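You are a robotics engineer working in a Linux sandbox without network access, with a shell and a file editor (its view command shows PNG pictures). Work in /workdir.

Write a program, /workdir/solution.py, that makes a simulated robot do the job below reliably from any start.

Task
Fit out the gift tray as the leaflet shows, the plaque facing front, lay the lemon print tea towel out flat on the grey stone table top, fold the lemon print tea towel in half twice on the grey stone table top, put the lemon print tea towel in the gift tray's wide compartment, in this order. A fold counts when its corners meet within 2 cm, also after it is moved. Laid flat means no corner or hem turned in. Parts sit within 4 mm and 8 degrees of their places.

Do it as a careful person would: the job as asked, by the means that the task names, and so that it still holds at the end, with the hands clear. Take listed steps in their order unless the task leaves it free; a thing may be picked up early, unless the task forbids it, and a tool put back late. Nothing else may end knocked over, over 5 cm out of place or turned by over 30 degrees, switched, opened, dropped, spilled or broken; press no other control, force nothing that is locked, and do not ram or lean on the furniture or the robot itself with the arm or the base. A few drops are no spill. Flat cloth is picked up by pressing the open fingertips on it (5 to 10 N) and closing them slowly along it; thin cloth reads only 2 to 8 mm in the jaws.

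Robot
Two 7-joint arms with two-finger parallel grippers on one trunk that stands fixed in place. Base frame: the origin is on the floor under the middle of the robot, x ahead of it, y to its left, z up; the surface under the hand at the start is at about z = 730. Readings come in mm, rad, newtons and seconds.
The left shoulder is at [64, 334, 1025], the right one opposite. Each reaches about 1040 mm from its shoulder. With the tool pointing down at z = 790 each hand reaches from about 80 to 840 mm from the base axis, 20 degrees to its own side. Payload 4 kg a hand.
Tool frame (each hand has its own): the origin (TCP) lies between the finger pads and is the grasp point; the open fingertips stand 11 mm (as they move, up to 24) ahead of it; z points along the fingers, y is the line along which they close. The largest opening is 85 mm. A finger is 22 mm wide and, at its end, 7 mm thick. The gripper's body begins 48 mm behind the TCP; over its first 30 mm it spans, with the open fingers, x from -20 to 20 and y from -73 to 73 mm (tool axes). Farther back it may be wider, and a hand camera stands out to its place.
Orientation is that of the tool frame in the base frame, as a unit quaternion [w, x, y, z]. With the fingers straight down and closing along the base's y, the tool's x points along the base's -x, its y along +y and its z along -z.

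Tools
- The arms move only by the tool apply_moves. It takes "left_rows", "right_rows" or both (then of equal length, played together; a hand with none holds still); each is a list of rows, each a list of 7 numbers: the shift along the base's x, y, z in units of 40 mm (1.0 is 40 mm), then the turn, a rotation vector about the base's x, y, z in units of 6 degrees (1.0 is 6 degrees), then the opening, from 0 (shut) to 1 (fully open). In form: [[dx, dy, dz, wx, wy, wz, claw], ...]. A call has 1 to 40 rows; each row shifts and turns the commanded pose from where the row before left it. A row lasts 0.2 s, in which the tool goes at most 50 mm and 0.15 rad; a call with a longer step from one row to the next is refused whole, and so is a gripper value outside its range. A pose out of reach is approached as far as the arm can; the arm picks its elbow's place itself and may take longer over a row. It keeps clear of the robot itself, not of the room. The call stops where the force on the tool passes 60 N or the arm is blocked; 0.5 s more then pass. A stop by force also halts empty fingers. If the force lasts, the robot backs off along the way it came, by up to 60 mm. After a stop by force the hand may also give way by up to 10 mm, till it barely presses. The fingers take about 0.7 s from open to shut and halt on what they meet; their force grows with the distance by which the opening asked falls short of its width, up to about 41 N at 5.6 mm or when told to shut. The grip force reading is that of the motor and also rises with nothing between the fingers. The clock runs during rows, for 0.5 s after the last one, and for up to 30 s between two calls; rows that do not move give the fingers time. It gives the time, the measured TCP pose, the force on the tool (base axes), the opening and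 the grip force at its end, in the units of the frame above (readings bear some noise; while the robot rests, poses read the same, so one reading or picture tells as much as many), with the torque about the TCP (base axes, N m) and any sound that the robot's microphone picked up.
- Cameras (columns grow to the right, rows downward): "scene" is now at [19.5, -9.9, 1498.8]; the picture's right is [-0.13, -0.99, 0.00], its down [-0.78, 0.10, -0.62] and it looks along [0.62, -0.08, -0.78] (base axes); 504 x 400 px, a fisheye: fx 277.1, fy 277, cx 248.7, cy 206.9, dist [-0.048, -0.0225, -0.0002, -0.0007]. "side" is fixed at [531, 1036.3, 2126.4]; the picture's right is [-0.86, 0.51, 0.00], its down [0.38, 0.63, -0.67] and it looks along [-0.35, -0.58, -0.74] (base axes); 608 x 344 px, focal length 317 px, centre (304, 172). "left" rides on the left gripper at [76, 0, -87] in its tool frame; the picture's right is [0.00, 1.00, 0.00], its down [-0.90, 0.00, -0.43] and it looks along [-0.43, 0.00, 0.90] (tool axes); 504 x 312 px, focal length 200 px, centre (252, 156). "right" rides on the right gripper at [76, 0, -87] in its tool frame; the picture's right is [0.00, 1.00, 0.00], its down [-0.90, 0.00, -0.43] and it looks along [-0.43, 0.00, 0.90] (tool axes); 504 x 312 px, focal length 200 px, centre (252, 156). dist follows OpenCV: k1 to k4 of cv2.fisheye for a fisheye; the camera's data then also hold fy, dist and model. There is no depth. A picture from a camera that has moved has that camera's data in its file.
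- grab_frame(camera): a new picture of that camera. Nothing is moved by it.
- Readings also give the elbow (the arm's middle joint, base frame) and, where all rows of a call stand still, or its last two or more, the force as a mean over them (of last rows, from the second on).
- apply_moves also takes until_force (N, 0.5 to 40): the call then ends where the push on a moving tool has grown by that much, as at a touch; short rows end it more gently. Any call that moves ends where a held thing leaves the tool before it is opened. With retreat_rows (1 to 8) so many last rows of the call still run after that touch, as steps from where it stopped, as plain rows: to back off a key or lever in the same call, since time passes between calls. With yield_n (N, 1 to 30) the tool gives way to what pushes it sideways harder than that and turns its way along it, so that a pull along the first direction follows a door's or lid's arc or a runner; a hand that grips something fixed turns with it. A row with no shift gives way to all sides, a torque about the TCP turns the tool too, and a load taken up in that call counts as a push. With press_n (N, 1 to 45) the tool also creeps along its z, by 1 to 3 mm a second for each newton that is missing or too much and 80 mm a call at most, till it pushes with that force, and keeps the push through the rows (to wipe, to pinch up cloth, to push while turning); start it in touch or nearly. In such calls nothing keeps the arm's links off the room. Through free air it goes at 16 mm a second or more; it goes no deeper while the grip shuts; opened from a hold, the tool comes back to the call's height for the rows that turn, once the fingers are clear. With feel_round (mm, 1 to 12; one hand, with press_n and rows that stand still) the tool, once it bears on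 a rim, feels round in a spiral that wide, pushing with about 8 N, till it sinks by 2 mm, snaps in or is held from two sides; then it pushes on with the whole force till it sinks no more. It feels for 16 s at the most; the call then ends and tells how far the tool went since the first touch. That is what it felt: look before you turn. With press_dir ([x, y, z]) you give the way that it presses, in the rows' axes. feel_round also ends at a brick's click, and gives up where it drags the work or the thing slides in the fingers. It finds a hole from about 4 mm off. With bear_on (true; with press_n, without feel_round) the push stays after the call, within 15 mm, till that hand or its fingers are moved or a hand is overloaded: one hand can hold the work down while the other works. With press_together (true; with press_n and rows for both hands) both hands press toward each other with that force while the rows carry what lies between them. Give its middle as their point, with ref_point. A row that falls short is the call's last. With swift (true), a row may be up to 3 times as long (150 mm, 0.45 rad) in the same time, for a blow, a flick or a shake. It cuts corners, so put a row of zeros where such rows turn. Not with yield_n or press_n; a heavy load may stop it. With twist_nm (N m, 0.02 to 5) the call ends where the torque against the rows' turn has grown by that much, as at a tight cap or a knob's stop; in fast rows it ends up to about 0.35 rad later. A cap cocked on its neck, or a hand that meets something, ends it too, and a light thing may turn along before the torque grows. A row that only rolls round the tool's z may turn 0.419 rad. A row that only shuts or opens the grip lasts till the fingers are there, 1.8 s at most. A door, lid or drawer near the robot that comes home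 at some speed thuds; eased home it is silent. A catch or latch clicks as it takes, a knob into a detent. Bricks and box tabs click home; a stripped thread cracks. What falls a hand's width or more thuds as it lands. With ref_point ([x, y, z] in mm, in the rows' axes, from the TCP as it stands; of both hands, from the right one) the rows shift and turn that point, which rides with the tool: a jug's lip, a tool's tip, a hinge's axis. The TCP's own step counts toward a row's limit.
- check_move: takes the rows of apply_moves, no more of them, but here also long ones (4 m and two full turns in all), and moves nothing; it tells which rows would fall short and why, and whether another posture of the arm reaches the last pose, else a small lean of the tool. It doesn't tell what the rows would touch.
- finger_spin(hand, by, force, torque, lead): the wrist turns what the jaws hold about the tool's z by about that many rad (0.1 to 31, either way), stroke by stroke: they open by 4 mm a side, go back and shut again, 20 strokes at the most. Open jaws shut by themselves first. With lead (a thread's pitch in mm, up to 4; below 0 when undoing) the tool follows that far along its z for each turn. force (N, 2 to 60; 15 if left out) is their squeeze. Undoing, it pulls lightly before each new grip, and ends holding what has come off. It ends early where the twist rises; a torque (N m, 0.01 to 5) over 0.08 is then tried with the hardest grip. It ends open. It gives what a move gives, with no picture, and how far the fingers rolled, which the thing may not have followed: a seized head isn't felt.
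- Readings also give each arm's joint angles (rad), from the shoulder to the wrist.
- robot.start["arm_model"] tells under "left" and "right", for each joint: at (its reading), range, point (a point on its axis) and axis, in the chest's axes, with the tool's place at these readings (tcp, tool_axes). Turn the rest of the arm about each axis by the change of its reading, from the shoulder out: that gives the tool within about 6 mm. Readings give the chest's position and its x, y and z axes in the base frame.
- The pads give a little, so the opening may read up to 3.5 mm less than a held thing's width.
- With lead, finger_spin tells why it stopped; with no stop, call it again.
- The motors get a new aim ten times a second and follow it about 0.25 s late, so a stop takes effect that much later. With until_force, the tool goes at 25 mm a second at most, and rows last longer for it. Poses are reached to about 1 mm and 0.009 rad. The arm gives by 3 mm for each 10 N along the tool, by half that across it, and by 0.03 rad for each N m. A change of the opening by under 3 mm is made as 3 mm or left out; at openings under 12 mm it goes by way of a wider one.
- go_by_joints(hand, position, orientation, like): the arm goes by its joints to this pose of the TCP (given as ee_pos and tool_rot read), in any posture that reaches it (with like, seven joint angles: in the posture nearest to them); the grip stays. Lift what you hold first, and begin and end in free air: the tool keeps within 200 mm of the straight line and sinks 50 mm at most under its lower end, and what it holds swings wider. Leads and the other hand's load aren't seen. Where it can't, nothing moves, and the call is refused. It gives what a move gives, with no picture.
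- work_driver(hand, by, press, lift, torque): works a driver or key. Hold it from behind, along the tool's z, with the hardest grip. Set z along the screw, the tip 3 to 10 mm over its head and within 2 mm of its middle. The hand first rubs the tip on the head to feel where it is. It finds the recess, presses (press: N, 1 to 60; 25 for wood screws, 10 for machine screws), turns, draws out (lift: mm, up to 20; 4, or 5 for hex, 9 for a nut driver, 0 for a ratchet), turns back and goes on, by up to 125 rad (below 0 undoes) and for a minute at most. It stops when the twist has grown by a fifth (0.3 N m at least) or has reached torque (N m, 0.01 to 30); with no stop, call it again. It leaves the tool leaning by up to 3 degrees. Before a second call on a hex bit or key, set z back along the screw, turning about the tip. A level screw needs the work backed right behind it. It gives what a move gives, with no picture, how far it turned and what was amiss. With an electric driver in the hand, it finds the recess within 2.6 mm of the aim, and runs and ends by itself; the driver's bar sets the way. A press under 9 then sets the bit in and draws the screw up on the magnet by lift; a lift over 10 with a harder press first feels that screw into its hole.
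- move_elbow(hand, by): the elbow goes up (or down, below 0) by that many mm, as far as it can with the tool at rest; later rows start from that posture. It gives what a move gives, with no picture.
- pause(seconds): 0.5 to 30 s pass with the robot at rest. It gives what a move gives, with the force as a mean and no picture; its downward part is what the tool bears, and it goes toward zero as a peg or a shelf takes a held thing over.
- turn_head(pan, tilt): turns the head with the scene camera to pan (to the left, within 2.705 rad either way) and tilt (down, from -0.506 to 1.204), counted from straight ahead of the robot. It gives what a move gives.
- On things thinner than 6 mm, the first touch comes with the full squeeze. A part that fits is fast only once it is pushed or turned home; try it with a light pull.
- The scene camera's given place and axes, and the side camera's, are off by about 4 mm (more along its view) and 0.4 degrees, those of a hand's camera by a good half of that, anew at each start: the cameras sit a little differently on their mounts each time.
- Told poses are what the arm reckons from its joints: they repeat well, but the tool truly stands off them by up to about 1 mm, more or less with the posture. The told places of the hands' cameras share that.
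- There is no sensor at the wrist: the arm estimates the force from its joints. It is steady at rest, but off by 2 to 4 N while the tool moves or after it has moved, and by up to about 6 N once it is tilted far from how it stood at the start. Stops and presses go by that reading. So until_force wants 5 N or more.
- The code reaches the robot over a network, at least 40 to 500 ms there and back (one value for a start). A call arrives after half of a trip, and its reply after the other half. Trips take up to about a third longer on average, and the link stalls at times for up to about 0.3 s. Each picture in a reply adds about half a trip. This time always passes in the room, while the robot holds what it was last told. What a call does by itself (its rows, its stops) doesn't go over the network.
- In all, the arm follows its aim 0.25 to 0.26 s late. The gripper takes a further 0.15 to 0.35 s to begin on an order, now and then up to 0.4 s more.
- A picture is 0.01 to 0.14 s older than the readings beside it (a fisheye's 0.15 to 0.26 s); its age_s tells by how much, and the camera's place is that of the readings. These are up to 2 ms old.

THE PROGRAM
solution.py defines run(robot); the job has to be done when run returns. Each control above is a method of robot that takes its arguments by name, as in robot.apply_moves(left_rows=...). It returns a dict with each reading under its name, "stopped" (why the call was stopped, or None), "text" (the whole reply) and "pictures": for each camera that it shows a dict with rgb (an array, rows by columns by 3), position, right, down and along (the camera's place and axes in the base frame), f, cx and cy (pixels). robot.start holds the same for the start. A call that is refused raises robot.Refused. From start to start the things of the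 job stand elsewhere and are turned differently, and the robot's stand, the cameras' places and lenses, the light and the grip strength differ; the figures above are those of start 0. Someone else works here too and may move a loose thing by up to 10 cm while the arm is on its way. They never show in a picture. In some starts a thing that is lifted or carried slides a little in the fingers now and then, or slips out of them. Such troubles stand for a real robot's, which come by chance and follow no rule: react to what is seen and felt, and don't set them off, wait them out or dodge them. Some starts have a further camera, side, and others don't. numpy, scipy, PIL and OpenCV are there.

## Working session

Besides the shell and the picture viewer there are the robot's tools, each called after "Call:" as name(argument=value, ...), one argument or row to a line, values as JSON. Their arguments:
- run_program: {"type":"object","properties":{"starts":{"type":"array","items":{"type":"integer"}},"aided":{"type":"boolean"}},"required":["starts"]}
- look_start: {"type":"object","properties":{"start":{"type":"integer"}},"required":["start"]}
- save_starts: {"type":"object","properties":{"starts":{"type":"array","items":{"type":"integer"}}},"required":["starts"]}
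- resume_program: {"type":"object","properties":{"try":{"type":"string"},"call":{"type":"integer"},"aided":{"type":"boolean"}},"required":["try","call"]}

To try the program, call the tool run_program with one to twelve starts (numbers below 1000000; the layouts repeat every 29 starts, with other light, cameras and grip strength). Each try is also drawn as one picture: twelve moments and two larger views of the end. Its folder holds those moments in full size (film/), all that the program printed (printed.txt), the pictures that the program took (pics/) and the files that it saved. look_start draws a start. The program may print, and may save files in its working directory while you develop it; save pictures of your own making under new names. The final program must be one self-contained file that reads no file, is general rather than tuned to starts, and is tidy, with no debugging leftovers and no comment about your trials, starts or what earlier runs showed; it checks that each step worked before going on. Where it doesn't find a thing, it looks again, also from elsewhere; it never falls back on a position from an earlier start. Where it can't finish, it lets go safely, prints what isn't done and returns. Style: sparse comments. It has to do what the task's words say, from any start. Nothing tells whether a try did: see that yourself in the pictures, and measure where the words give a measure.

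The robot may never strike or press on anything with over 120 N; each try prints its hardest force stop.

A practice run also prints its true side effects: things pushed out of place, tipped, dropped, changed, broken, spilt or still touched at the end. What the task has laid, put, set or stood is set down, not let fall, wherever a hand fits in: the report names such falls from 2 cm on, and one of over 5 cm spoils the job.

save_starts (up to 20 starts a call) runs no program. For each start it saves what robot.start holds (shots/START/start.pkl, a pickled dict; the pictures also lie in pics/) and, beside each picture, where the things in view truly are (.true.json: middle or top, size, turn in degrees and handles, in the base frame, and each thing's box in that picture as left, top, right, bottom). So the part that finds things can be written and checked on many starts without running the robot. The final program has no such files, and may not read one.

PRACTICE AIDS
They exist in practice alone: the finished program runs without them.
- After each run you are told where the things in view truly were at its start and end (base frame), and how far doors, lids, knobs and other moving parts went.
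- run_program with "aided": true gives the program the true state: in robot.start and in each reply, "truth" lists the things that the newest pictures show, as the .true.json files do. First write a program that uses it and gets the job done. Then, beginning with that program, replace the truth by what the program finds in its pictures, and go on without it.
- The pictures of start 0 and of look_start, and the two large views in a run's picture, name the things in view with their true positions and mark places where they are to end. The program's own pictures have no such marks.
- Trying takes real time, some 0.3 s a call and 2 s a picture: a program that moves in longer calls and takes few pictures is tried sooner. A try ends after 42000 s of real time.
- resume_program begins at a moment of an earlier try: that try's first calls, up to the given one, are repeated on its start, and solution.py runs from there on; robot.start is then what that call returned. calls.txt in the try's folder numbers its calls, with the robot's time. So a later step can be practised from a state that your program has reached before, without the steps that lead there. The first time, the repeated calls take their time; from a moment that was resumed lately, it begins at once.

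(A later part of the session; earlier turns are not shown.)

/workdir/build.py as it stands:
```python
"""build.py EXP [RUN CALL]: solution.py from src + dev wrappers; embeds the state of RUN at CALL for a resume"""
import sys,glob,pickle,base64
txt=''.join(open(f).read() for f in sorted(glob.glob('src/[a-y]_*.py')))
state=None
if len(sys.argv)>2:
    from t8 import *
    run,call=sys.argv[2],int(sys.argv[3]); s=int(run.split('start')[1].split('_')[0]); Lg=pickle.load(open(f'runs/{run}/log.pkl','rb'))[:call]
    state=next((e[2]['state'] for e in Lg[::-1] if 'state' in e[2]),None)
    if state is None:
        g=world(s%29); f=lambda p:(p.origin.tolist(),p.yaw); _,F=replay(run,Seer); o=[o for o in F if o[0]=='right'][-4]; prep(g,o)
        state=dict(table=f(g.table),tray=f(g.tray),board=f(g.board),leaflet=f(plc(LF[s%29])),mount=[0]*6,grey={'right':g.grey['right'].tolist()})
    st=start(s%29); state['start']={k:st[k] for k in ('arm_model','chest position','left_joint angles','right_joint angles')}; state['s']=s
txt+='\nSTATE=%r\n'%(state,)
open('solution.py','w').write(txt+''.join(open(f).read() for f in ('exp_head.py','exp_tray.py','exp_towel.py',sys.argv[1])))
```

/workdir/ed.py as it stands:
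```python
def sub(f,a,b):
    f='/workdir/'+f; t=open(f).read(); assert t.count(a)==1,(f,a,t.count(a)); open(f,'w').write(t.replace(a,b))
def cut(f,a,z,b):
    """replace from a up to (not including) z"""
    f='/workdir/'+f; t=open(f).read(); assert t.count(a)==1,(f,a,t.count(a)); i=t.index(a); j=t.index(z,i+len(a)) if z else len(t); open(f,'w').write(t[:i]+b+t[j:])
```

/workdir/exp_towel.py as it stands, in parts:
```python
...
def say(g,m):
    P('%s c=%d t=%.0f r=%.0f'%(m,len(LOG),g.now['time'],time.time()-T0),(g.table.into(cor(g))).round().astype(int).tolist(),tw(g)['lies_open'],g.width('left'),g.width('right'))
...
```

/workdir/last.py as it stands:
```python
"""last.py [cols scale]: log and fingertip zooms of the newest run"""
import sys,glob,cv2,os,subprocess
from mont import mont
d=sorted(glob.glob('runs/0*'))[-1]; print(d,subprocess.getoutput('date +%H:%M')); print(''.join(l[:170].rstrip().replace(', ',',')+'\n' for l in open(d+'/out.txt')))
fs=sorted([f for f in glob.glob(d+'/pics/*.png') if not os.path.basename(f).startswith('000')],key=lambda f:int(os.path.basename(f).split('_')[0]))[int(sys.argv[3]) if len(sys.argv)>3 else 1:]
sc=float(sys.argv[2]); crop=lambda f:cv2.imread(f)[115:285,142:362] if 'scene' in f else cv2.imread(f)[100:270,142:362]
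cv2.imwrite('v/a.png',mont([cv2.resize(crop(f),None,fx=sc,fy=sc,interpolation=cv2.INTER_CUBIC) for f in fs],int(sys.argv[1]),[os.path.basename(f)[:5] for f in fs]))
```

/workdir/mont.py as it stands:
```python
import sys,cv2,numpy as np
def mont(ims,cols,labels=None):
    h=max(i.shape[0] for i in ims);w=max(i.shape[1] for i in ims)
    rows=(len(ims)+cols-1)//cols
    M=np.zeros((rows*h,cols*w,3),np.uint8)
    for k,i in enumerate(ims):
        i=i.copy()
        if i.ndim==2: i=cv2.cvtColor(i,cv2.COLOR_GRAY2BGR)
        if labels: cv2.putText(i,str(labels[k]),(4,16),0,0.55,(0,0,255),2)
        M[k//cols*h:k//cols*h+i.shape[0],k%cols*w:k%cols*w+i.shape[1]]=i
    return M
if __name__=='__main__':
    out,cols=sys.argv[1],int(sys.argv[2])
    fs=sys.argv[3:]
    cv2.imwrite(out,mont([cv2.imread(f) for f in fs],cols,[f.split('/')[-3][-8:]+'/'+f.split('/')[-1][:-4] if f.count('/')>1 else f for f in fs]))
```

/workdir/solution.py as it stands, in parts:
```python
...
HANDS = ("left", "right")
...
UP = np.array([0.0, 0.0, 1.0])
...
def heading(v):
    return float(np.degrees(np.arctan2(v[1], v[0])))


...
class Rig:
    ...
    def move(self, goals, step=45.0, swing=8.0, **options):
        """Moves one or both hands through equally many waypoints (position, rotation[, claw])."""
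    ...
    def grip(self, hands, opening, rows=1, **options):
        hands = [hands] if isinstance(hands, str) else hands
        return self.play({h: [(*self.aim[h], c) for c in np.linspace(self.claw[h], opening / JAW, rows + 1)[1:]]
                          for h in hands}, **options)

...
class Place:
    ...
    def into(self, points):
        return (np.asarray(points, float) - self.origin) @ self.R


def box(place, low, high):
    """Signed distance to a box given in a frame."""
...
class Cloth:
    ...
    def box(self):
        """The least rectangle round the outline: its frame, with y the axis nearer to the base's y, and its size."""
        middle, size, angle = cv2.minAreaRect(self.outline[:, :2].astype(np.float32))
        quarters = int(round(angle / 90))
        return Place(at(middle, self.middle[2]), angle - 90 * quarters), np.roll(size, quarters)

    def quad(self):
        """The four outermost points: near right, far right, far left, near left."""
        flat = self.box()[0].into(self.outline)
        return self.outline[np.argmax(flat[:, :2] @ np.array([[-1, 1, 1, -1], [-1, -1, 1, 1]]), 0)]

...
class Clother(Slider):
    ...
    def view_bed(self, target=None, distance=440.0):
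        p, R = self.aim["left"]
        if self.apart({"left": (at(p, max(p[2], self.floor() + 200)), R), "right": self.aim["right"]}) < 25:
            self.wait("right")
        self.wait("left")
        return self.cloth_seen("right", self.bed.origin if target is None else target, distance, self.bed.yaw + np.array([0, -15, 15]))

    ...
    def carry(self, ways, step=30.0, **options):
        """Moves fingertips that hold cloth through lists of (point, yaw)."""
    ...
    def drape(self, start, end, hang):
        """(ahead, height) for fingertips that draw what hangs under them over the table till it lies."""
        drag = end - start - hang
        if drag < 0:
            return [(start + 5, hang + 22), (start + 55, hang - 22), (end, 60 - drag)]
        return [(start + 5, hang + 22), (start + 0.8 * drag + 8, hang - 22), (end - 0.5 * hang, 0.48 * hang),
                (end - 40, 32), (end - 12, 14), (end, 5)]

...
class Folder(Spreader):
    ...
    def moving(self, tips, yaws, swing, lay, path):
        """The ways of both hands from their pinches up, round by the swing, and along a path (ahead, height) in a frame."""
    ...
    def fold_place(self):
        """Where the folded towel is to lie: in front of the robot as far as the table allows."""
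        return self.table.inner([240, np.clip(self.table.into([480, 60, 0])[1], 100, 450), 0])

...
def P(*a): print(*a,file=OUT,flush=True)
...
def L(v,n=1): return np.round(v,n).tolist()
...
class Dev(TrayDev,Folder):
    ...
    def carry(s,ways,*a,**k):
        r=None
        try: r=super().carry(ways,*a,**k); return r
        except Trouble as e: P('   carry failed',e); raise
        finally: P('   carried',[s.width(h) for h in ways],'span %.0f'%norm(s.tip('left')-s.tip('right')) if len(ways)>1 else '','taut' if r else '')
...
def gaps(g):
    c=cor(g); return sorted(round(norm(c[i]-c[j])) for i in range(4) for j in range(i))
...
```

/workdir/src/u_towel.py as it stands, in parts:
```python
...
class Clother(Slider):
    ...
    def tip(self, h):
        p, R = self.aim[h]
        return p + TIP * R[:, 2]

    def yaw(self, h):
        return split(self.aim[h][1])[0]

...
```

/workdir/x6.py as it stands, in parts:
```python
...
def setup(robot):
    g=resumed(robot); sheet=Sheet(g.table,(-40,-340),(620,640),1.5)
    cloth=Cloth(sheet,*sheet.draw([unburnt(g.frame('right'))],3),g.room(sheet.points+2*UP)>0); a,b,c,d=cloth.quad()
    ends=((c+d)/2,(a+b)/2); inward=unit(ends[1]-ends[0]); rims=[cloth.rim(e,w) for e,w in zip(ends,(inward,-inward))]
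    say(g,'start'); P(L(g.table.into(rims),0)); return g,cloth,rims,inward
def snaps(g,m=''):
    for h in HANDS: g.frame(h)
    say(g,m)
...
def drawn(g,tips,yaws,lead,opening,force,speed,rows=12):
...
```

```bash
cd /workdir && ls runs/027_start66/film; cat runs/027_start66/calls.txt | tail -17 | cut -c1-150; python - <<'EOF'
import cv2,numpy as np
from mont import mont
fs=['runs/027_start66/pics/353_right.png','runs/027_start66/pics/358_right.png','runs/024_start66/pics/352_right.png','runs/024_start66/pics/354_right.png']
cv2.imwrite('v/a.png',mont([cv2.resize(cv2.imread(f)[150:260,187:317],None,fx=5,fy=5,interpolation=cv2.INTER_CUBIC) for f in fs],2,['']*4))
EOF
```

```text
00_612s.png
01_612s.png
02_612s.png
03_645s.png
04_645s.png
05_645s.png
06_645s.png
07_645s.png
08_645s.png
09_650s.png
10_650s.png
11_650s.png
298 613.8 s pause
299 614.0 s grab_frame
300 619.7 s apply_moves
301 623.9 s apply_moves
302 625.5 s apply_moves
303 627.0 s apply_moves
304 634.9 s apply_moves
305 635.1 s grab_frame
306 635.3 s grab_frame
307 644.2 s apply_moves
308 645.5 s apply_moves
309 645.6 s grab_frame
310 645.9 s grab_frame
311 648.5 s apply_moves
312 649.7 s apply_moves
313 649.8 s grab_frame
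314 650.0 s grab_frame
```

View /workdir/v/a.png

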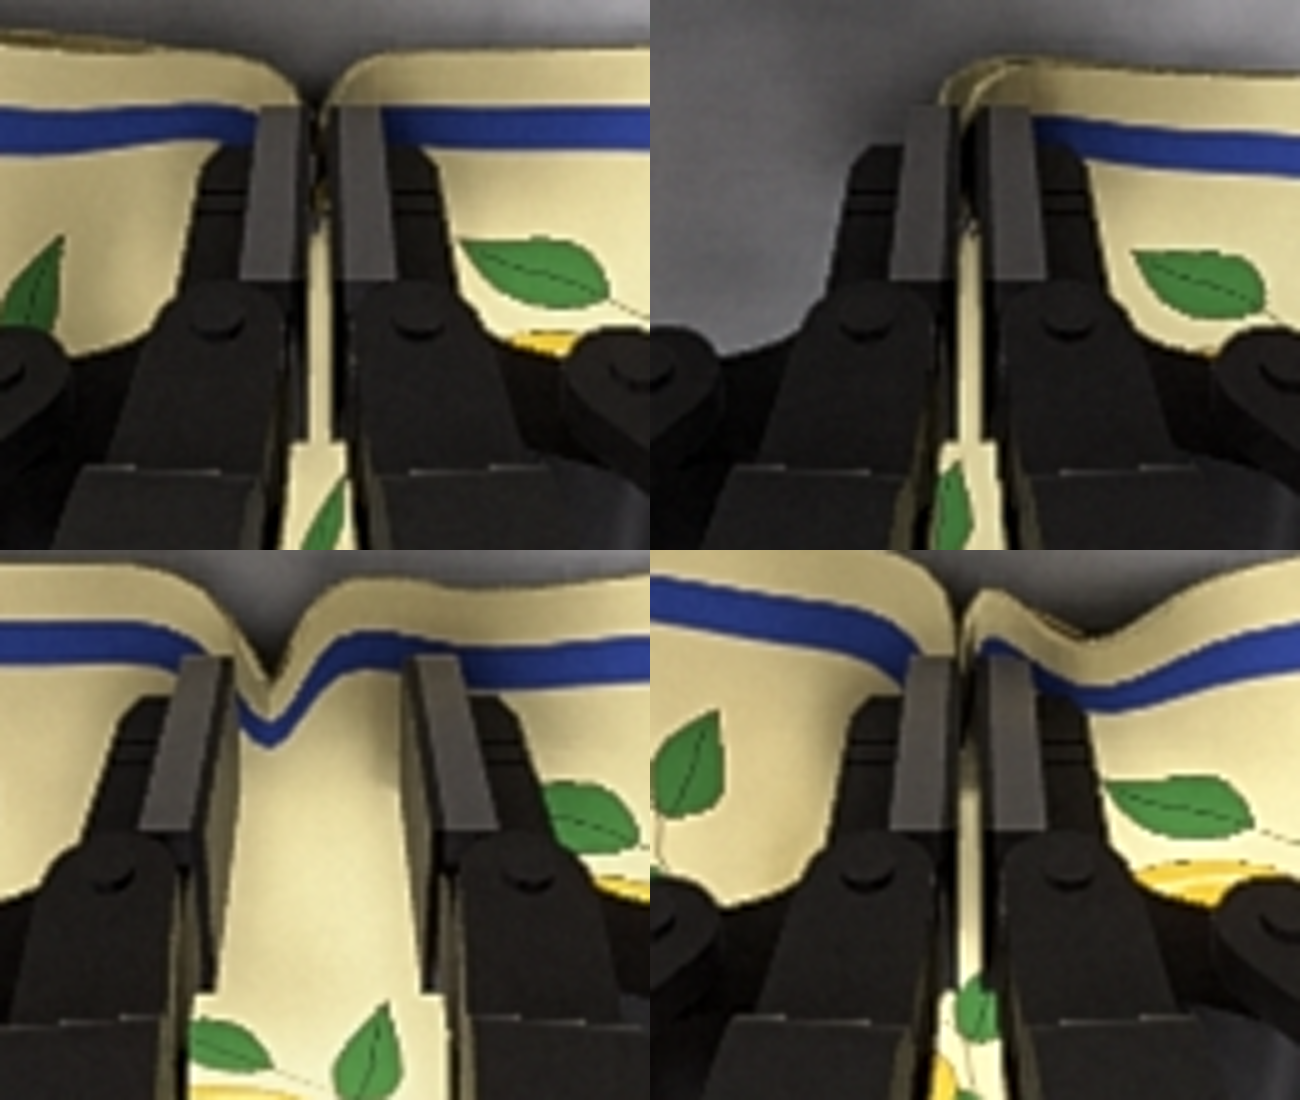

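```bash
cd /workdir && grep -n "def second_fold" -A4 runs/022_start66/solution.py | cut -c1-200; grep -n "def fold(" -A10 runs/022_start66/solution.py | cut -c1-200; cat x6h.py - > x6.py <<'EOF'
@guarded
def run(robot):
    g,cloth,rims,inward=setup(robot); tips={'left':rims[0]+22*inward,'right':rims[1]-22*inward}; yaws={'left':heading(-inward),'right':heading(inward)}
    tips=drawn(g,tips,yaws,'left',59,6,8,14)
    for dz in (50,80):
        g.move({h:[(g.aim[h][0]+dz*UP,None)] for h in HANDS},step=20); snaps(g,'lift')
    hang=131; path=[(-160,hang+55)]+g.drape(-160,hang-80,hang)
    g.carry({h:w[2:] for h,w in g.moving(tips,yaws,0,g.fold_place(),path).items()},24); snaps(g,'laid')
    g.grip(HANDS,30,rows=2)
    g.move({h:[(g.aim[h][0]+40*UP,None)] for h in HANDS},step=20); snaps(g,'up'); P(gaps(g))
    if max(gaps(g))>40: return
    cloth=g.view_bed(g.fold_place().origin,300); P('FOLD2',cloth.box()[1].round(),gaps(g),L(g.table.into(cloth.quad()),0))
EOF
python build.py x6.py 022_start66 297
```

```text
2016:    def second_fold(self, cloth, opening=60.0):
2017-        a, b, c, d = cloth.quad()
2018-        return self.fold(cloth, ((a + b) / 2, (c + d) / 2), [self.fold_place()], SHORT / 2, opening, 22)
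2019-
2020-    def serving_place(self):
1993:    def fold(self, cloth, ends, places, half, opening, inset):
1994-        """Folds along the line between two points of the outline and lays the halves down at one of these places."""
1995-        inward, hang, start = unit(ends[1] - ends[0]), half - opening / 2, -half / 2 - 80
1996-        pair = [cloth.rim(end, way) + inset * way for end, way in zip(ends, (inward, -inward))]
1997-        path = [(start, hang + 55)] + self.drape(start, hang - half / 2, hang)
1998-        tips, yaws, ways = self.best_move([pair, pair[::-1]], [(place, path) for place in places], opening)
1999-        if self.pinch({h: self.pinch_cost(h, tips[h], yaws[h], opening)[1] for h in HANDS[::-1]}, opening, force=8) < 1.5:
2000-            self.let_go(HANDS, opening, dict.fromkeys(HANDS, 0))
2001-            return False
2002-        self.carry(ways, 24)
2003-        self.let_go(HANDS, 26)
```

Call:
resume_program(
  try="022_start66",
  call=297,
  aided=true,
)

```text
start 66: the program ran to its end; ended at 653 s after 22 calls; force stops 0; side effects: none; picture: runs/028_start66/film.png
truly, at the start (base frame, mm): wooden gift tray middle [508.0, -489.0, 748.0], turned -85.0 degrees; tray divider middle [437.0, 225.0, 761.0], turned -87.0 degrees; blue gift cup middle [381.0, 287.0, 764.0], turned -87.0 degrees; yellow gift cup middle [433.0, 340.0, 764.0], turned -87.0 degrees; green gift cup middle [362.0, 355.0, 764.0], turned -169.0 degrees; citrus candle middle [491.0, 320.0, 764.0], turned -92.0 degrees; gift plaque middle [554.0, 319.0, 768.0], turned -87.0 degrees; lemon print tea towel middle [445.0, -79.0, 749.0], its own corners [[531.0, -48.0, 731.0], [384.0, 27.0, 731.0], [411.0, -221.0, 731.0], [568.0, -87.0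, 736.0]], 30% lying open; grey stone table top top [663.0, -63.0, 730.0], turned 92.0 degrees; gift tray's wide compartment top [504.0, -444.0, 736.0], turned -85.0 degrees; cup board middle [433.0, 285.0, 740.0], turned -87.0 degrees
truly, at the end (base frame, mm): wooden gift tray middle [504.0, -493.0, 748.0], turned -85.0 degrees; tray divider middle [508.0, -547.0, 759.0], turned -85.0 degrees; blue gift cup middle [416.0, -602.0, 764.0], turned 128.0 degrees; yellow gift cup middle [473.0, -596.0, 764.0], turned -172.0 degrees; green gift cup middle [531.0, -592.0, 764.0], turned 15.0 degrees; citrus candle middle [589.0, -587.0, 765.0], turned 137.0 degrees; gift plaque middle [628.0, -583.0, 768.0], turned -85.0 degrees; lemon print tea towel middle [481.0, 59.0, 734.0], its own corners [[393.0, -55.0, 731.0], [374.0, -48.0, 733.0], [445.0, -46.0, 735.0], [446.0, -44.0, 739.0]], 32% lying open; grey stone table top top [663.0, -63.0, 730.0], turned 92.0 degrees; gift tray's wide compartment top [500.0, -447.0, 736.0], turned -85.0 degrees; post board middle [598.0, 275.0, 464.0], turned -88.0 degrees; cup board middle [888.0, 299.0, 740.0], turned -88.0 degrees
```

```bash
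cd /workdir && python last.py 5 1.2
```

```text
runs/028_start66 05:58
start c=1 t=614 r=4 [[400,-48,2],[395,-48,1],[81,-48,1],[86,-50,4]] 0.51 84.8 85.2
[[195.0,170.0,0.0],[194.0,-60.0,0.0]]
pinch c=8 t=636 r=122 [[372,84,3],[367,84,1],[98,90,1],[102,90,4]] 0.44 3.6 4.8
[[0.0,-2.5,5.6],[-0.5,-2.5,5.3]]
lift c=11 t=637 r=140 [[356,89,3],[352,89,1],[115,91,1],[119,92,4]] 0.4 3.6 4.8
lift c=14 t=640 r=158 [[283,89,3],[278,88,1],[181,90,31],[172,92,38]] 0.19 3.6 4.8
   carried [4.0,4.8] span 186
laid c=17 t=648 r=235 [[138,10,1],[118,18,3],[190,20,6],[192,21,9]] 0.3 4.0 4.8
up c=21 t=652 r=268 [[127,17,1],[108,24,3],[179,24,5],[180,26,9]] 0.32 30.0 29.6
[5,20,53,55,71,72]
```

View /workdir/v/a.png

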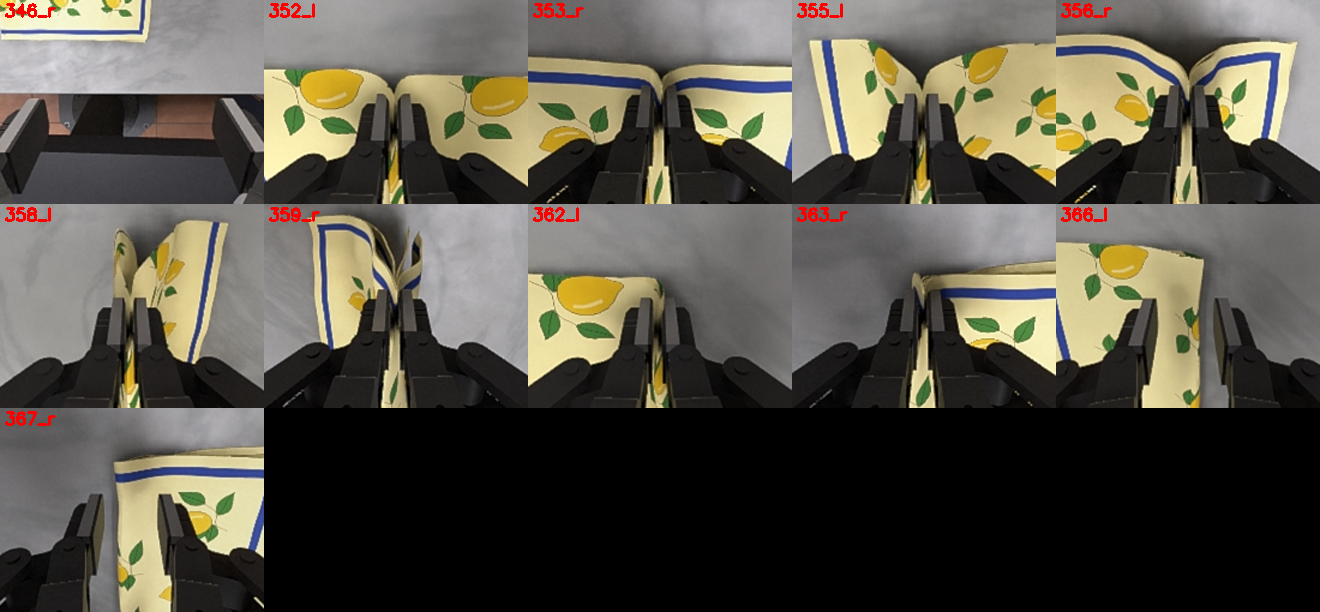

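```bash
cd /workdir && python - <<'EOF'
from ed import *
sub('x6h.py',"    say(g,'start'); P(","    rims=[r+45*g.table.R[:,0] for r in rims]; say(g,'start'); P(")
EOF
cat x6h.py - > x6.py <<'EOF'
@guarded
def run(robot):
    g,cloth,rims,inward=setup(robot); tips={'left':rims[0]+22*inward,'right':rims[1]-22*inward}; yaws={'left':heading(-inward),'right':heading(inward)}
    tips=drawn(g,tips,yaws,'left',59,6,8,14)
    hang=131; path=[(-160,hang+55)]+g.drape(-160,hang-80,hang)
    g.carry(g.moving(tips,yaws,0,g.fold_place(),path),24); snaps(g,'laid')
    g.grip(HANDS,30,rows=2)
    g.move({h:[(g.aim[h][0]+40*UP,None)] for h in HANDS},step=20); snaps(g,'up'); P(gaps(g))
    P({h:(L(g.table.into(g.tip(h))),L(g.yaw(h)-g.table.yaw)) for h in HANDS})
EOF
python build.py x6.py 022_start66 297
```

```text
(no output)
```

Call:
resume_program(
  try="022_start66",
  call=297,
  aided=true,
)

```text
start 66: the program ran to its end; ended at 654 s after 17 calls; force stops 0; side effects: none; picture: runs/029_start66/film.png
truly, at the start (base frame, mm): wooden gift tray middle [508.0, -489.0, 748.0], turned -85.0 degrees; tray divider middle [437.0, 225.0, 761.0], turned -87.0 degrees; blue gift cup middle [381.0, 287.0, 764.0], turned -87.0 degrees; yellow gift cup middle [433.0, 340.0, 764.0], turned -87.0 degrees; green gift cup middle [362.0, 355.0, 764.0], turned -169.0 degrees; citrus candle middle [491.0, 320.0, 764.0], turned -92.0 degrees; gift plaque middle [554.0, 319.0, 768.0], turned -87.0 degrees; lemon print tea towel middle [445.0, -79.0, 749.0], its own corners [[531.0, -48.0, 731.0], [384.0, 27.0, 731.0], [411.0, -221.0, 731.0], [568.0, -87.0, 736.0]], 30% lying open; grey stone table top top [663.0, -63.0, 730.0], turned 92.0 degrees; gift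 tray's wide compartment top [504.0, -444.0, 736.0], turned -85.0 degrees; cup board middle [433.0, 285.0, 740.0], turned -87.0 degrees
truly, at the end (base frame, mm): wooden gift tray middle [504.0, -493.0, 748.0], turned -85.0 degrees; tray divider middle [508.0, -547.0, 759.0], turned -85.0 degrees; blue gift cup middle [416.0, -602.0, 764.0], turned 128.0 degrees; yellow gift cup middle [473.0, -596.0, 764.0], turned -172.0 degrees; green gift cup middle [531.0, -592.0, 764.0], turned 15.0 degrees; citrus candle middle [589.0, -587.0, 765.0], turned 137.0 degrees; gift plaque middle [628.0, -583.0, 768.0], turned -85.0 degrees; lemon print tea towel middle [492.0, 56.0, 734.0], its own corners [[437.0, -52.0, 731.0], [418.0, -48.0, 731.0], [414.0, -51.0, 732.0], [415.0, -49.0, 735.0]], 26% lying open; grey stone table top top [663.0, -63.0, 730.0], turned 92.0 degrees; gift tray's wide compartment top [500.0, -447.0, 736.0], turned -85.0 degrees; post board middle [598.0, 275.0, 464.0], turned -88.0 degrees; cup board middle [888.0, 299.0, 740.0], turned -88.0 degrees
```

```bash
cd /workdir && python last.py 6 1
```

```text
runs/029_start66 06:04
start c=1 t=614 r=4 [[400,-48,2],[395,-48,1],[81,-48,1],[86,-50,4]] 0.51 84.8 85.2
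[[240.0,170.0,0.0],[239.0,-60.0,0.0]]
pinch c=8 t=638 r=141 [[377,88,2],[372,88,1],[103,88,1],[109,88,5]] 0.45 4.0 6.0
[[-0.2,-2.7,5.5],[-1.0,-2.5,6.6]]
   carried [4.4,6.4] span 186
laid c=12 t=649 r=253 [[171,17,1],[152,22,1],[148,18,2],[149,21,5]] 0.25 4.4 6.4
up c=16 t=654 r=294 [[171,18,1],[152,23,1],[148,20,2],[149,22,5]] 0.26 30.0 30.0
[4,5,5,19,23,23]
{'left': ([291.6,221.6,45.0],89.7),'right': ([290.4,36.1,45.0],-90.3)}
```

View /workdir/v/a.png

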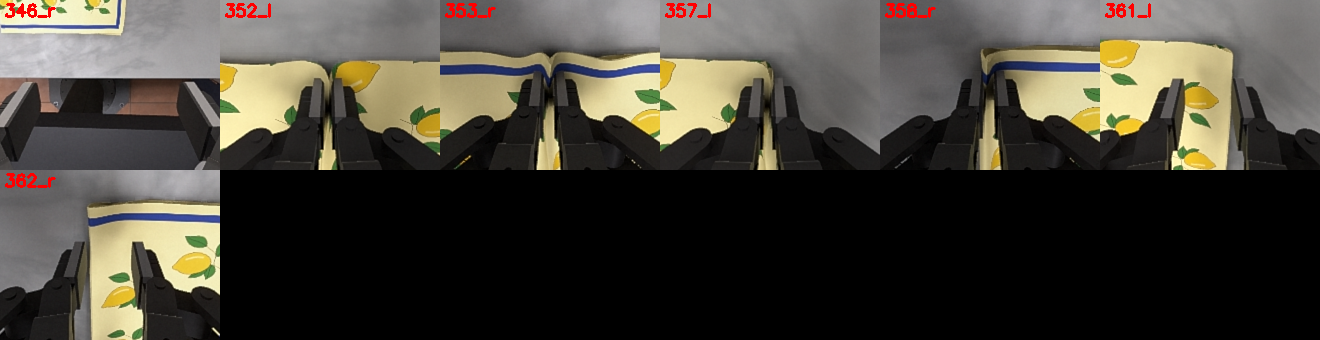

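```bash
cd /workdir && python - <<'EOF'
import cv2,numpy as np
from mont import mont
fs=['runs/029_start66/pics/%s.png'%k for k in ('358_right','362_right')]
ims=[cv2.resize(cv2.imread(f)[100:230,204:504],None,fx=3.5,fy=3.5,interpolation=cv2.INTER_CUBIC) for f in fs]
cv2.imwrite('v/a.png',mont(ims,1,['']*4))
EOF
```

```text
(no output)
```

View /workdir/v/a.png

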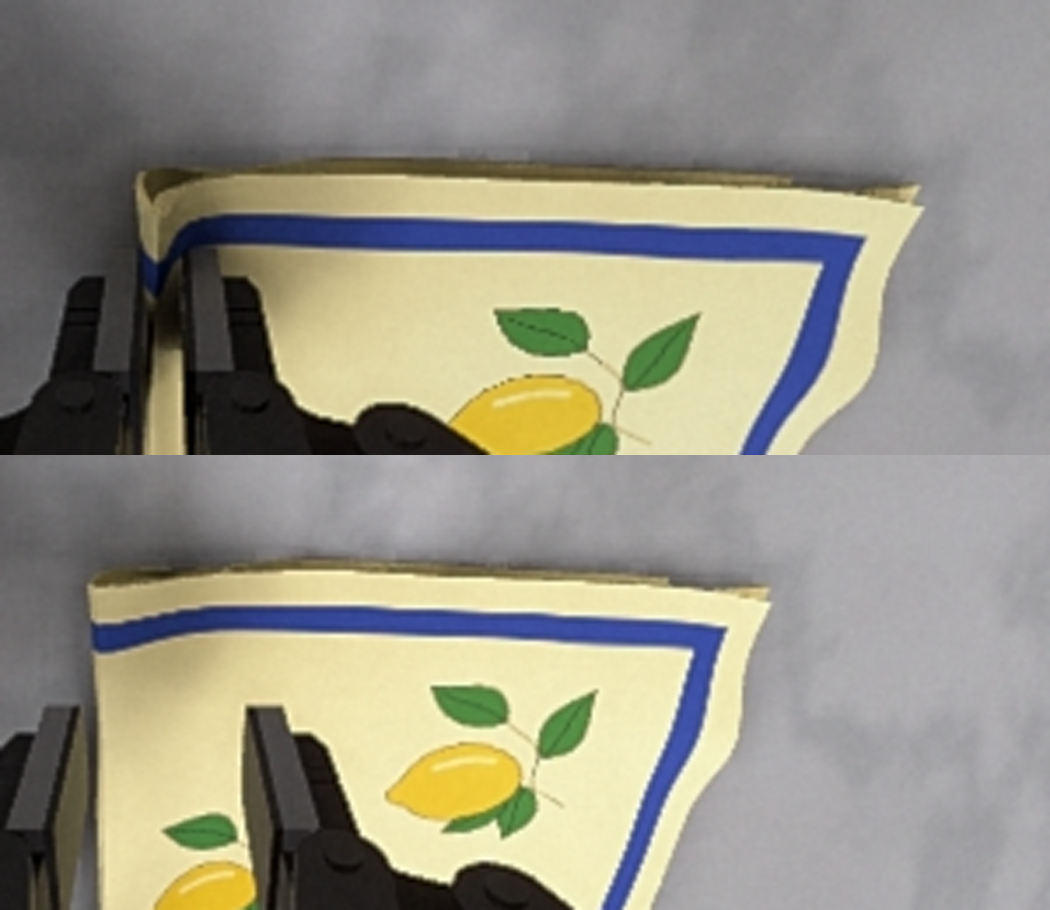

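```bash
cd /workdir && cat x6h.py - > x6.py <<'EOF'
@guarded
def run(robot):
    g,cloth,rims,inward=setup(robot); tips={'left':rims[0]+16*inward,'right':rims[1]-12*inward}; yaws={'left':heading(-inward),'right':heading(inward)}
    tips=drawn(g,tips,yaws,'left',59,6,8,14)
    hang=131; path=[(-160,hang+55)]+g.drape(-160,hang-80,hang)[:-1]+[(55,9),(80,7)]
    g.carry(g.moving(tips,yaws,0,g.fold_place(),path),24); snaps(g,'laid')
    g.grip(HANDS,40,rows=2)
    g.move({h:[(g.aim[h][0]+40*UP,None)] for h in HANDS},step=20); snaps(g,'up'); P(gaps(g))
    P({h:(L(g.table.into(g.tip(h))),L(g.yaw(h)-g.table.yaw)) for h in HANDS})
EOF
python build.py x6.py 022_start66 297
```

```text
(no output)
```

Call:
resume_program(
  try="022_start66",
  call=297,
  aided=true,
)

```text
start 66: the program ran to its end; ended at 660 s after 17 calls; force stops 0; side effects: none; picture: runs/030_start66/film.png
truly, at the start (base frame, mm): wooden gift tray middle [508.0, -489.0, 748.0], turned -85.0 degrees; tray divider middle [437.0, 225.0, 761.0], turned -87.0 degrees; blue gift cup middle [381.0, 287.0, 764.0], turned -87.0 degrees; yellow gift cup middle [433.0, 340.0, 764.0], turned -87.0 degrees; green gift cup middle [362.0, 355.0, 764.0], turned -169.0 degrees; citrus candle middle [491.0, 320.0, 764.0], turned -92.0 degrees; gift plaque middle [554.0, 319.0, 768.0], turned -87.0 degrees; lemon print tea towel middle [445.0, -79.0, 749.0], its own corners [[531.0, -48.0, 731.0], [384.0, 27.0, 731.0], [411.0, -221.0, 731.0], [568.0, -87.0, 736.0]], 30% lying open; grey stone table top top [663.0, -63.0, 730.0], turned 92.0 degrees; gift tray's wide compartment top [504.0, -444.0, 736.0], turned -85.0 degrees; cup board middle [433.0, 285.0, 740.0], turned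 -87.0 degrees
truly, at the end (base frame, mm): wooden gift tray middle [504.0, -493.0, 748.0], turned -85.0 degrees; tray divider middle [508.0, -547.0, 759.0], turned -85.0 degrees; blue gift cup middle [416.0, -602.0, 764.0], turned 128.0 degrees; yellow gift cup middle [473.0, -596.0, 764.0], turned -172.0 degrees; green gift cup middle [531.0, -592.0, 764.0], turned 15.0 degrees; citrus candle middle [589.0, -587.0, 765.0], turned 137.0 degrees; gift plaque middle [628.0, -583.0, 768.0], turned -85.0 degrees; lemon print tea towel middle [525.0, 59.0, 735.0], its own corners [[468.0, -51.0, 731.0], [448.0, -46.0, 731.0], [443.0, -50.0, 732.0], [501.0, -37.0, 739.0]], 27% lying open; grey stone table top top [663.0, -63.0, 730.0], turned 92.0 degrees; gift tray's wide compartment top [500.0, -447.0, 736.0], turned -85.0 degrees; cup board middle [888.0, 299.0, 740.0], turned -88.0 degrees; post board middle [598.0, 275.0, 464.0], turned -88.0 degrees; gift tray leaflet middle [896.0, -367.0, 863.0], turned -78.0 degrees
```

```bash
cd /workdir && python last.py 6 1
```

```text
runs/030_start66 06:11
start c=1 t=614 r=3 [[400,-48,2],[395,-48,1],[81,-48,1],[86,-50,4]] 0.51 84.8 85.2
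[[240.0,170.0,0.0],[239.0,-60.0,0.0]]
pinch c=8 t=643 r=172 [[377,88,2],[372,87,1],[106,83,1],[131,85,5]] 0.45 4.8 6.0
[[-0.1,-3.5,7.3],[-0.5,-0.4,7.0]]
   carried [4.0,6.8] span 202
laid c=12 t=655 r=270 [[202,17,1],[181,24,1],[177,20,2],[238,33,8]] 0.24 4.0 6.8
up c=16 t=660 r=310 [[202,18,1],[182,24,1],[177,20,2],[235,31,9]] 0.27 40.0 40.4
[6,21,25,37,54,60]
{'left': ([320.6,229.6,47.0],89.7),'right': ([319.4,28.1,47.0],-90.3)}
```

View /workdir/v/a.png

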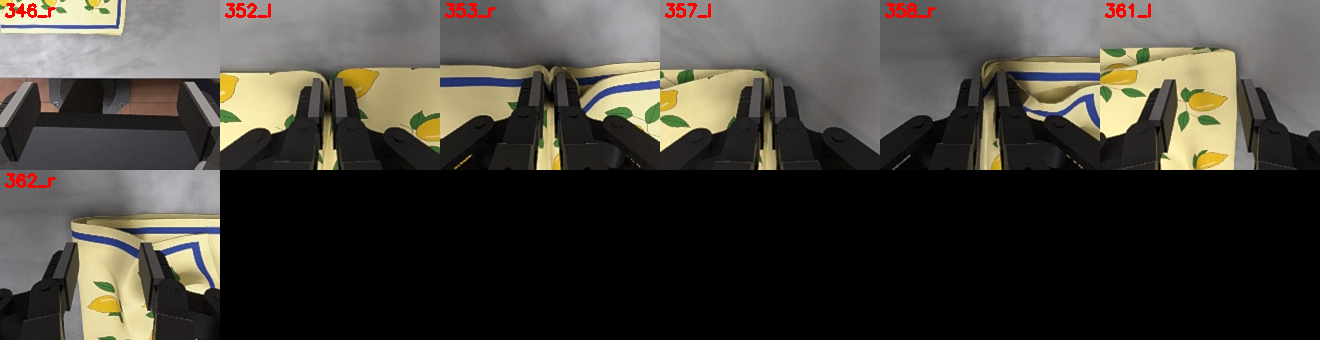

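```bash
cd /workdir && python - <<'EOF'
import cv2,numpy as np
from mont import mont
fs=['runs/029_start66/pics/353_right.png','runs/030_start66/pics/353_right.png','runs/029_start66/pics/358_right.png','runs/030_start66/pics/358_right.png']
cv2.imwrite('v/a.png',mont([cv2.resize((255*(cv2.imread(f)[135:215,197:307]/255)**.6).astype(np.uint8),None,fx=5,fy=5,interpolation=cv2.INTER_CUBIC) for f in fs],2,['']*4))
EOF
for r in 58 62 86; do grep -A8 FOLD1 runs/022_start$r/out.txt | cut -c1-140; done;  grep -A12 FOLD1 runs/023_start103/out.txt | cut -c1-140; tail -12 runs/030_start66/calls.txt | head -4
```

```text
FOLD1 [316. 229.] [2, 10, 305, 306, 313, 314]
   pinch right 4.3/5 left 4.3/39
   carried [4.3, 4.3] span 179 
HANG c=293 t=768 r=3621 [[72, 342, 44], [72, 343, 53], [86, 309, 49], [84, 312, 43]] 0.09 4.3 4.3
   carried [5.2, 4.9] span 179 
LAID c=296 t=772 r=3683 [[150, 340, 4], [154, 339, 6], [165, 311, 1], [149, 313, 2]] 0.25 5.2 4.9
S11r a=0.25 n=2 c=303 t=789 r=3752 [[144, 343, 4], [148, 342, 6], [159, 314, 1], [143, 316, 2]] 0.27 85.1 85.1
FOLD2 [165. 247.] [5, 16, 27, 27, 31, 33]
   slid tray seen [1.4, 1.1, -0.0] 532 7 F 4 
FOLD1 [317. 231.] [5, 5, 316, 316, 317, 317]
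   pinch right 4.4/38 left 5.1/24
   carried [4.8, 4.4] span 184 
HANG c=296 t=687 r=2985 [[92, 340, 42], [86, 348, 38], [72, 342, 38], [56, 341, 46]] 0.06 4.8 4.4
   carried [5.5, 4.8] span 184 
LAID c=299 t=692 r=3038 [[167, 337, 1], [152, 345, 1], [150, 341, 3], [150, 340, 5]] 0.24 5.5 4.8
S10r a=0.26 n=1 c=306 t=712 r=3157 [[168, 337, 1], [154, 345, 1], [151, 340, 2], [150, 340, 5]] 0.26 84.7 85.1
FOLD2 [162. 240.] [3, 6, 8, 16, 17, 19]
   slid tray seen [1.6, -0.9, -0.4] 557 -97 F 5 
FOLD1 [318. 232.] [2, 5, 310, 311, 312, 313]
   pinch right 3.9/40 left 5.3/40
   carried [5.3, 3.9] span 188 
HANG c=361 t=871 r=3332 [[83, 211, 41], [84, 214, 45], [60, 210, 43], [65, 210, 41]] 0.06 5.3 3.9
   carried [5.6, 3.9] span 188 
LAID c=364 t=876 r=3388 [[154, 213, 1], [167, 217, 1], [148, 214, 5], [150, 213, 2]] 0.25 5.6 3.9
S10r a=0.26 n=1 c=369 t=890 r=3454 [[155, 213, 1], [168, 217, 1], [150, 214, 6], [151, 212, 2]] 0.26 85.1 85.1
FOLD2 [163. 237.] [4, 5, 7, 13, 17, 19]
   slid tray seen [1.3, -0.5, 0.5] 193 -77 F 7 
FOLD1 [318. 231.] [10, 24, 290, 293, 305, 309]
   pinch right 4.8/21 left 3.6/21
   SNAP 46 {'step': 0} 348
   carried [3.6, 4.4] span 186 
HANG c=352 t=809 r=3939 [[90, 402, 48], [104, 406, 63], [63, 400, 58], [82, 395, 54]] 0.09 3.6 4.4
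   carried [3.6, 4.8] span 186 
LAID c=355 t=813 r=3975 [[171, 405, 1], [194, 410, 1], [159, 404, 6], [159, 408, 1]] 0.25 3.6 4.8
S14r a=0.26 n=1 c=360 t=826 r=4031 [[168, 405, 1], [192, 411, 1], [156, 402, 7], [156, 407, 1]] 0.27 85.2 85.2
FOLD2 [168. 240.] [8, 12, 14, 25, 36, 38]
   slid tray seen [1.0, 0.1, -0.3] 410 18 F 3 
tion.py", line 2142, in run
    try: f(robot)
         ~^^^^^^^
303 627.4 s apply_moves
304 642.8 s apply_moves
305 643.0 s grab_frame
306 643.2 s grab_frame
```

View /workdir/v/a.png

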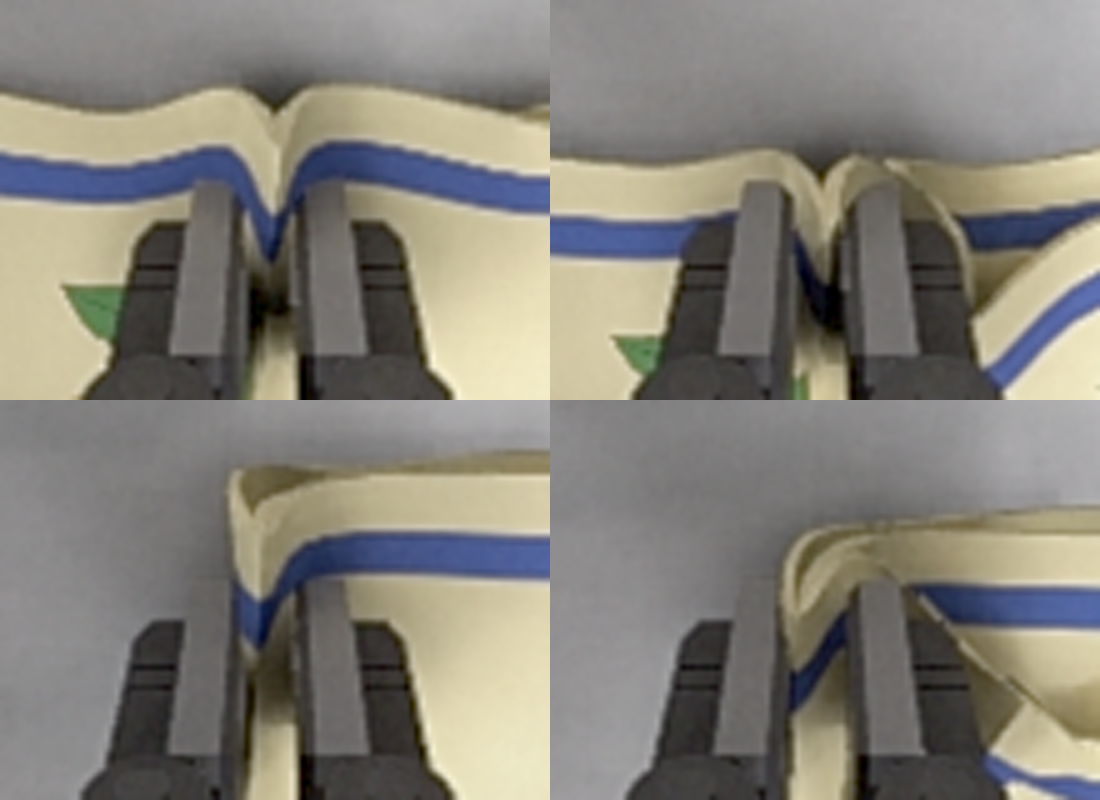

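```bash
cd /workdir && python - <<'EOF'
import pickle,numpy as np
for r in ('024','027','029','030'):
    L=pickle.load(open(f'runs/{r}_start66/log.pkl','rb'))
    for i,(n,a,o,t) in enumerate(L):
        if n=='apply_moves' and min(o['left_ee_pos'][2],o['right_ee_pos'][2])<765: print(r,i+1,o['time'],[(o[h+'_ee_pos'][2],o[h+'_gripper_width'],o[h+'_contact_force'][2],o[h+'_grasp_force']) for h in ('left','right')],[k for k in a if 'rows' not in k])
print(L[5][2]['text'][:1200]); print([o for o in L[6][2]['truth'] if 'towel' in o['name']])
EOF
```

```text
024 3 621.2 [(1053.6, 84.8, 1.1, 0.1), (754.4, 46.4, 3.5, 0.4)] ['until_force']
024 4 622.6 [(1053.6, 84.8, 1.0, 0.0), (754.1, 46.4, 7.3, 0.4)] ['press_n', 'press_dir']
024 6 630.9 [(1053.6, 84.8, 1.2, 0.1), (756.4, 21.6, 8.3, 1.9)] ['press_n', 'press_dir']
024 8 636.8 [(1053.6, 84.8, 1.3, 0.2), (756.4, 2.0, 8.0, 41.7)] ['press_n', 'press_dir']
024 10 640.9 [(780.0, 46.0, 1.1, 0.1), (756.4, 2.0, 8.9, 42.5)] []
024 11 643.0 [(753.8, 46.0, 2.2, 0.2), (756.8, 2.0, 3.4, 41.3)] ['until_force']
024 12 644.5 [(753.4, 46.0, 7.6, 0.5), (756.9, 2.0, 2.9, 41.9)] ['press_n', 'press_dir']
024 14 651.0 [(755.7, 20.8, 7.2, 0.0), (756.9, 2.0, 3.1, 41.9)] ['press_n', 'press_dir']
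024 16 656.6 [(755.9, 3.6, 7.2, 42.0), (756.9, 2.0, 3.1, 41.8)] ['press_n', 'press_dir']
027 4 625.5 [(766.7, 46.0, 0.8, 0.0), (754.7, 46.4, 4.0, 0.1)] ['until_force']
027 5 627.0 [(753.8, 46.0, 2.1, 0.1), (754.5, 46.4, 3.0, 0.1)] ['until_force']
027 6 634.9 [(756.5, 3.6, 4.9, 42.0), (756.8, 2.0, 5.3, 24.3)] ['press_n', 'press_dir']
027 10 645.5 [(757.7, 3.6, 6.4, 41.4), (756.9, 2.0, 4.9, 24.3)] []
027 13 648.5 [(759.1, 29.6, 1.4, 0.0), (756.2, 30.0, 4.2, 0.1)] []
029 4 625.7 [(766.8, 58.8, 0.2, 0.0), (752.1, 59.6, 4.1, 0.2)] ['until_force']
029 5 627.5 [(751.3, 59.2, 2.6, 0.1), (752.5, 59.2, 3.0, 0.0)] ['until_force']
029 6 638.3 [(756.2, 4.0, 5.5, 41.8), (756.8, 6.0, 6.6, 25.3)] ['press_n', 'press_dir']
029 10 649.3 [(761.2, 4.4, 9.4, 41.3), (760.9, 6.4, 8.3, 26.6)] []
029 13 652.8 [(765.0, 30.0, 1.4, 0.0), (763.2, 30.0, 1.2, 0.1)] []
030 4 625.6 [(766.2, 58.8, 0.5, 0.0), (751.8, 59.6, 4.0, 0.5)] ['until_force']
030 5 627.4 [(751.4, 59.2, 2.4, 0.4), (752.1, 59.2, 3.0, 0.0)] ['until_force']
030 6 642.8 [(756.2, 4.8, 7.3, 11.0), (757.1, 6.0, 7.0, 22.2)] ['press_n', 'press_dir']
030 10 654.7 [(760.1, 4.0, 4.2, 41.4), (763.7, 6.8, 11.4, 26.3)] []
030 13 658.8 [(761.6, 40.0, 0.3, 0.0), (767.4, 40.0, 1.1, 0.0)] []
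time: 642.8
left_ee_pos: [497.9, 227.6, 756.2]
left_tool_rot: [0.003, 0.699, 0.715, -0.001]
left_contact_force: [-0.1, -3.5, 7.3]
left_moment: [0.09, -0.05, -0.08]
left_gripper_width: 4.8
left_grasp_force: 11.0
left_joint angles: [0.319, 0.745, 0.143, 1.855, -0.194, 0.55, -1.642]
left_elbow: [332.9, 245.1, 1333.1]
right_ee_pos: [503.6, 29.2, 757.1]
right_tool_rot: [-0.002, 0.716, -0.698, 0.001]
right_contact_force: [-0.5, -0.4, 7.0]
right_moment: [0.13, -0.03, -0.17]
right_gripper_width: 6.0
right_grasp_force: 22.2
right_joint angles: [0.84, 0.939, 0.298, 1.386, -0.318, 0.86, -1.997]
right_elbow: [290.9, -80.1, 1272.0]
left joints allow a turn about the tool's z of: [5.934, -2.094]
right joints allow a turn about the tool's z of: [1.571, -5.934]
chest position: [-0.2, 0.0, 1024.7]
chest axes: [[1.0, 0.0, 0.0002], [0.0, 1.0, 0.0001], [-0.0002, -0.0001, 1.0]]
head pan, tilt: [-0.386, 0.88]
[{'name': 'lemon print tea towel', 'centre': [503.0, 125.0, 733.0], 'corners': [[360.0, 234.0, 737.0], [370.0, 11.0, 731.0], [641.0, 24.0, 732.0], [633.0, 246.0, 735.0]], 'top_z': 752.0, 'own_corners': [[641.0, 24.0, 732.0], [636.0, 23.0, 731.0], [370.0, 11.0, 731.0], [396.0, 13.0, 735.0]], 'lies_open': 0.45}]
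```

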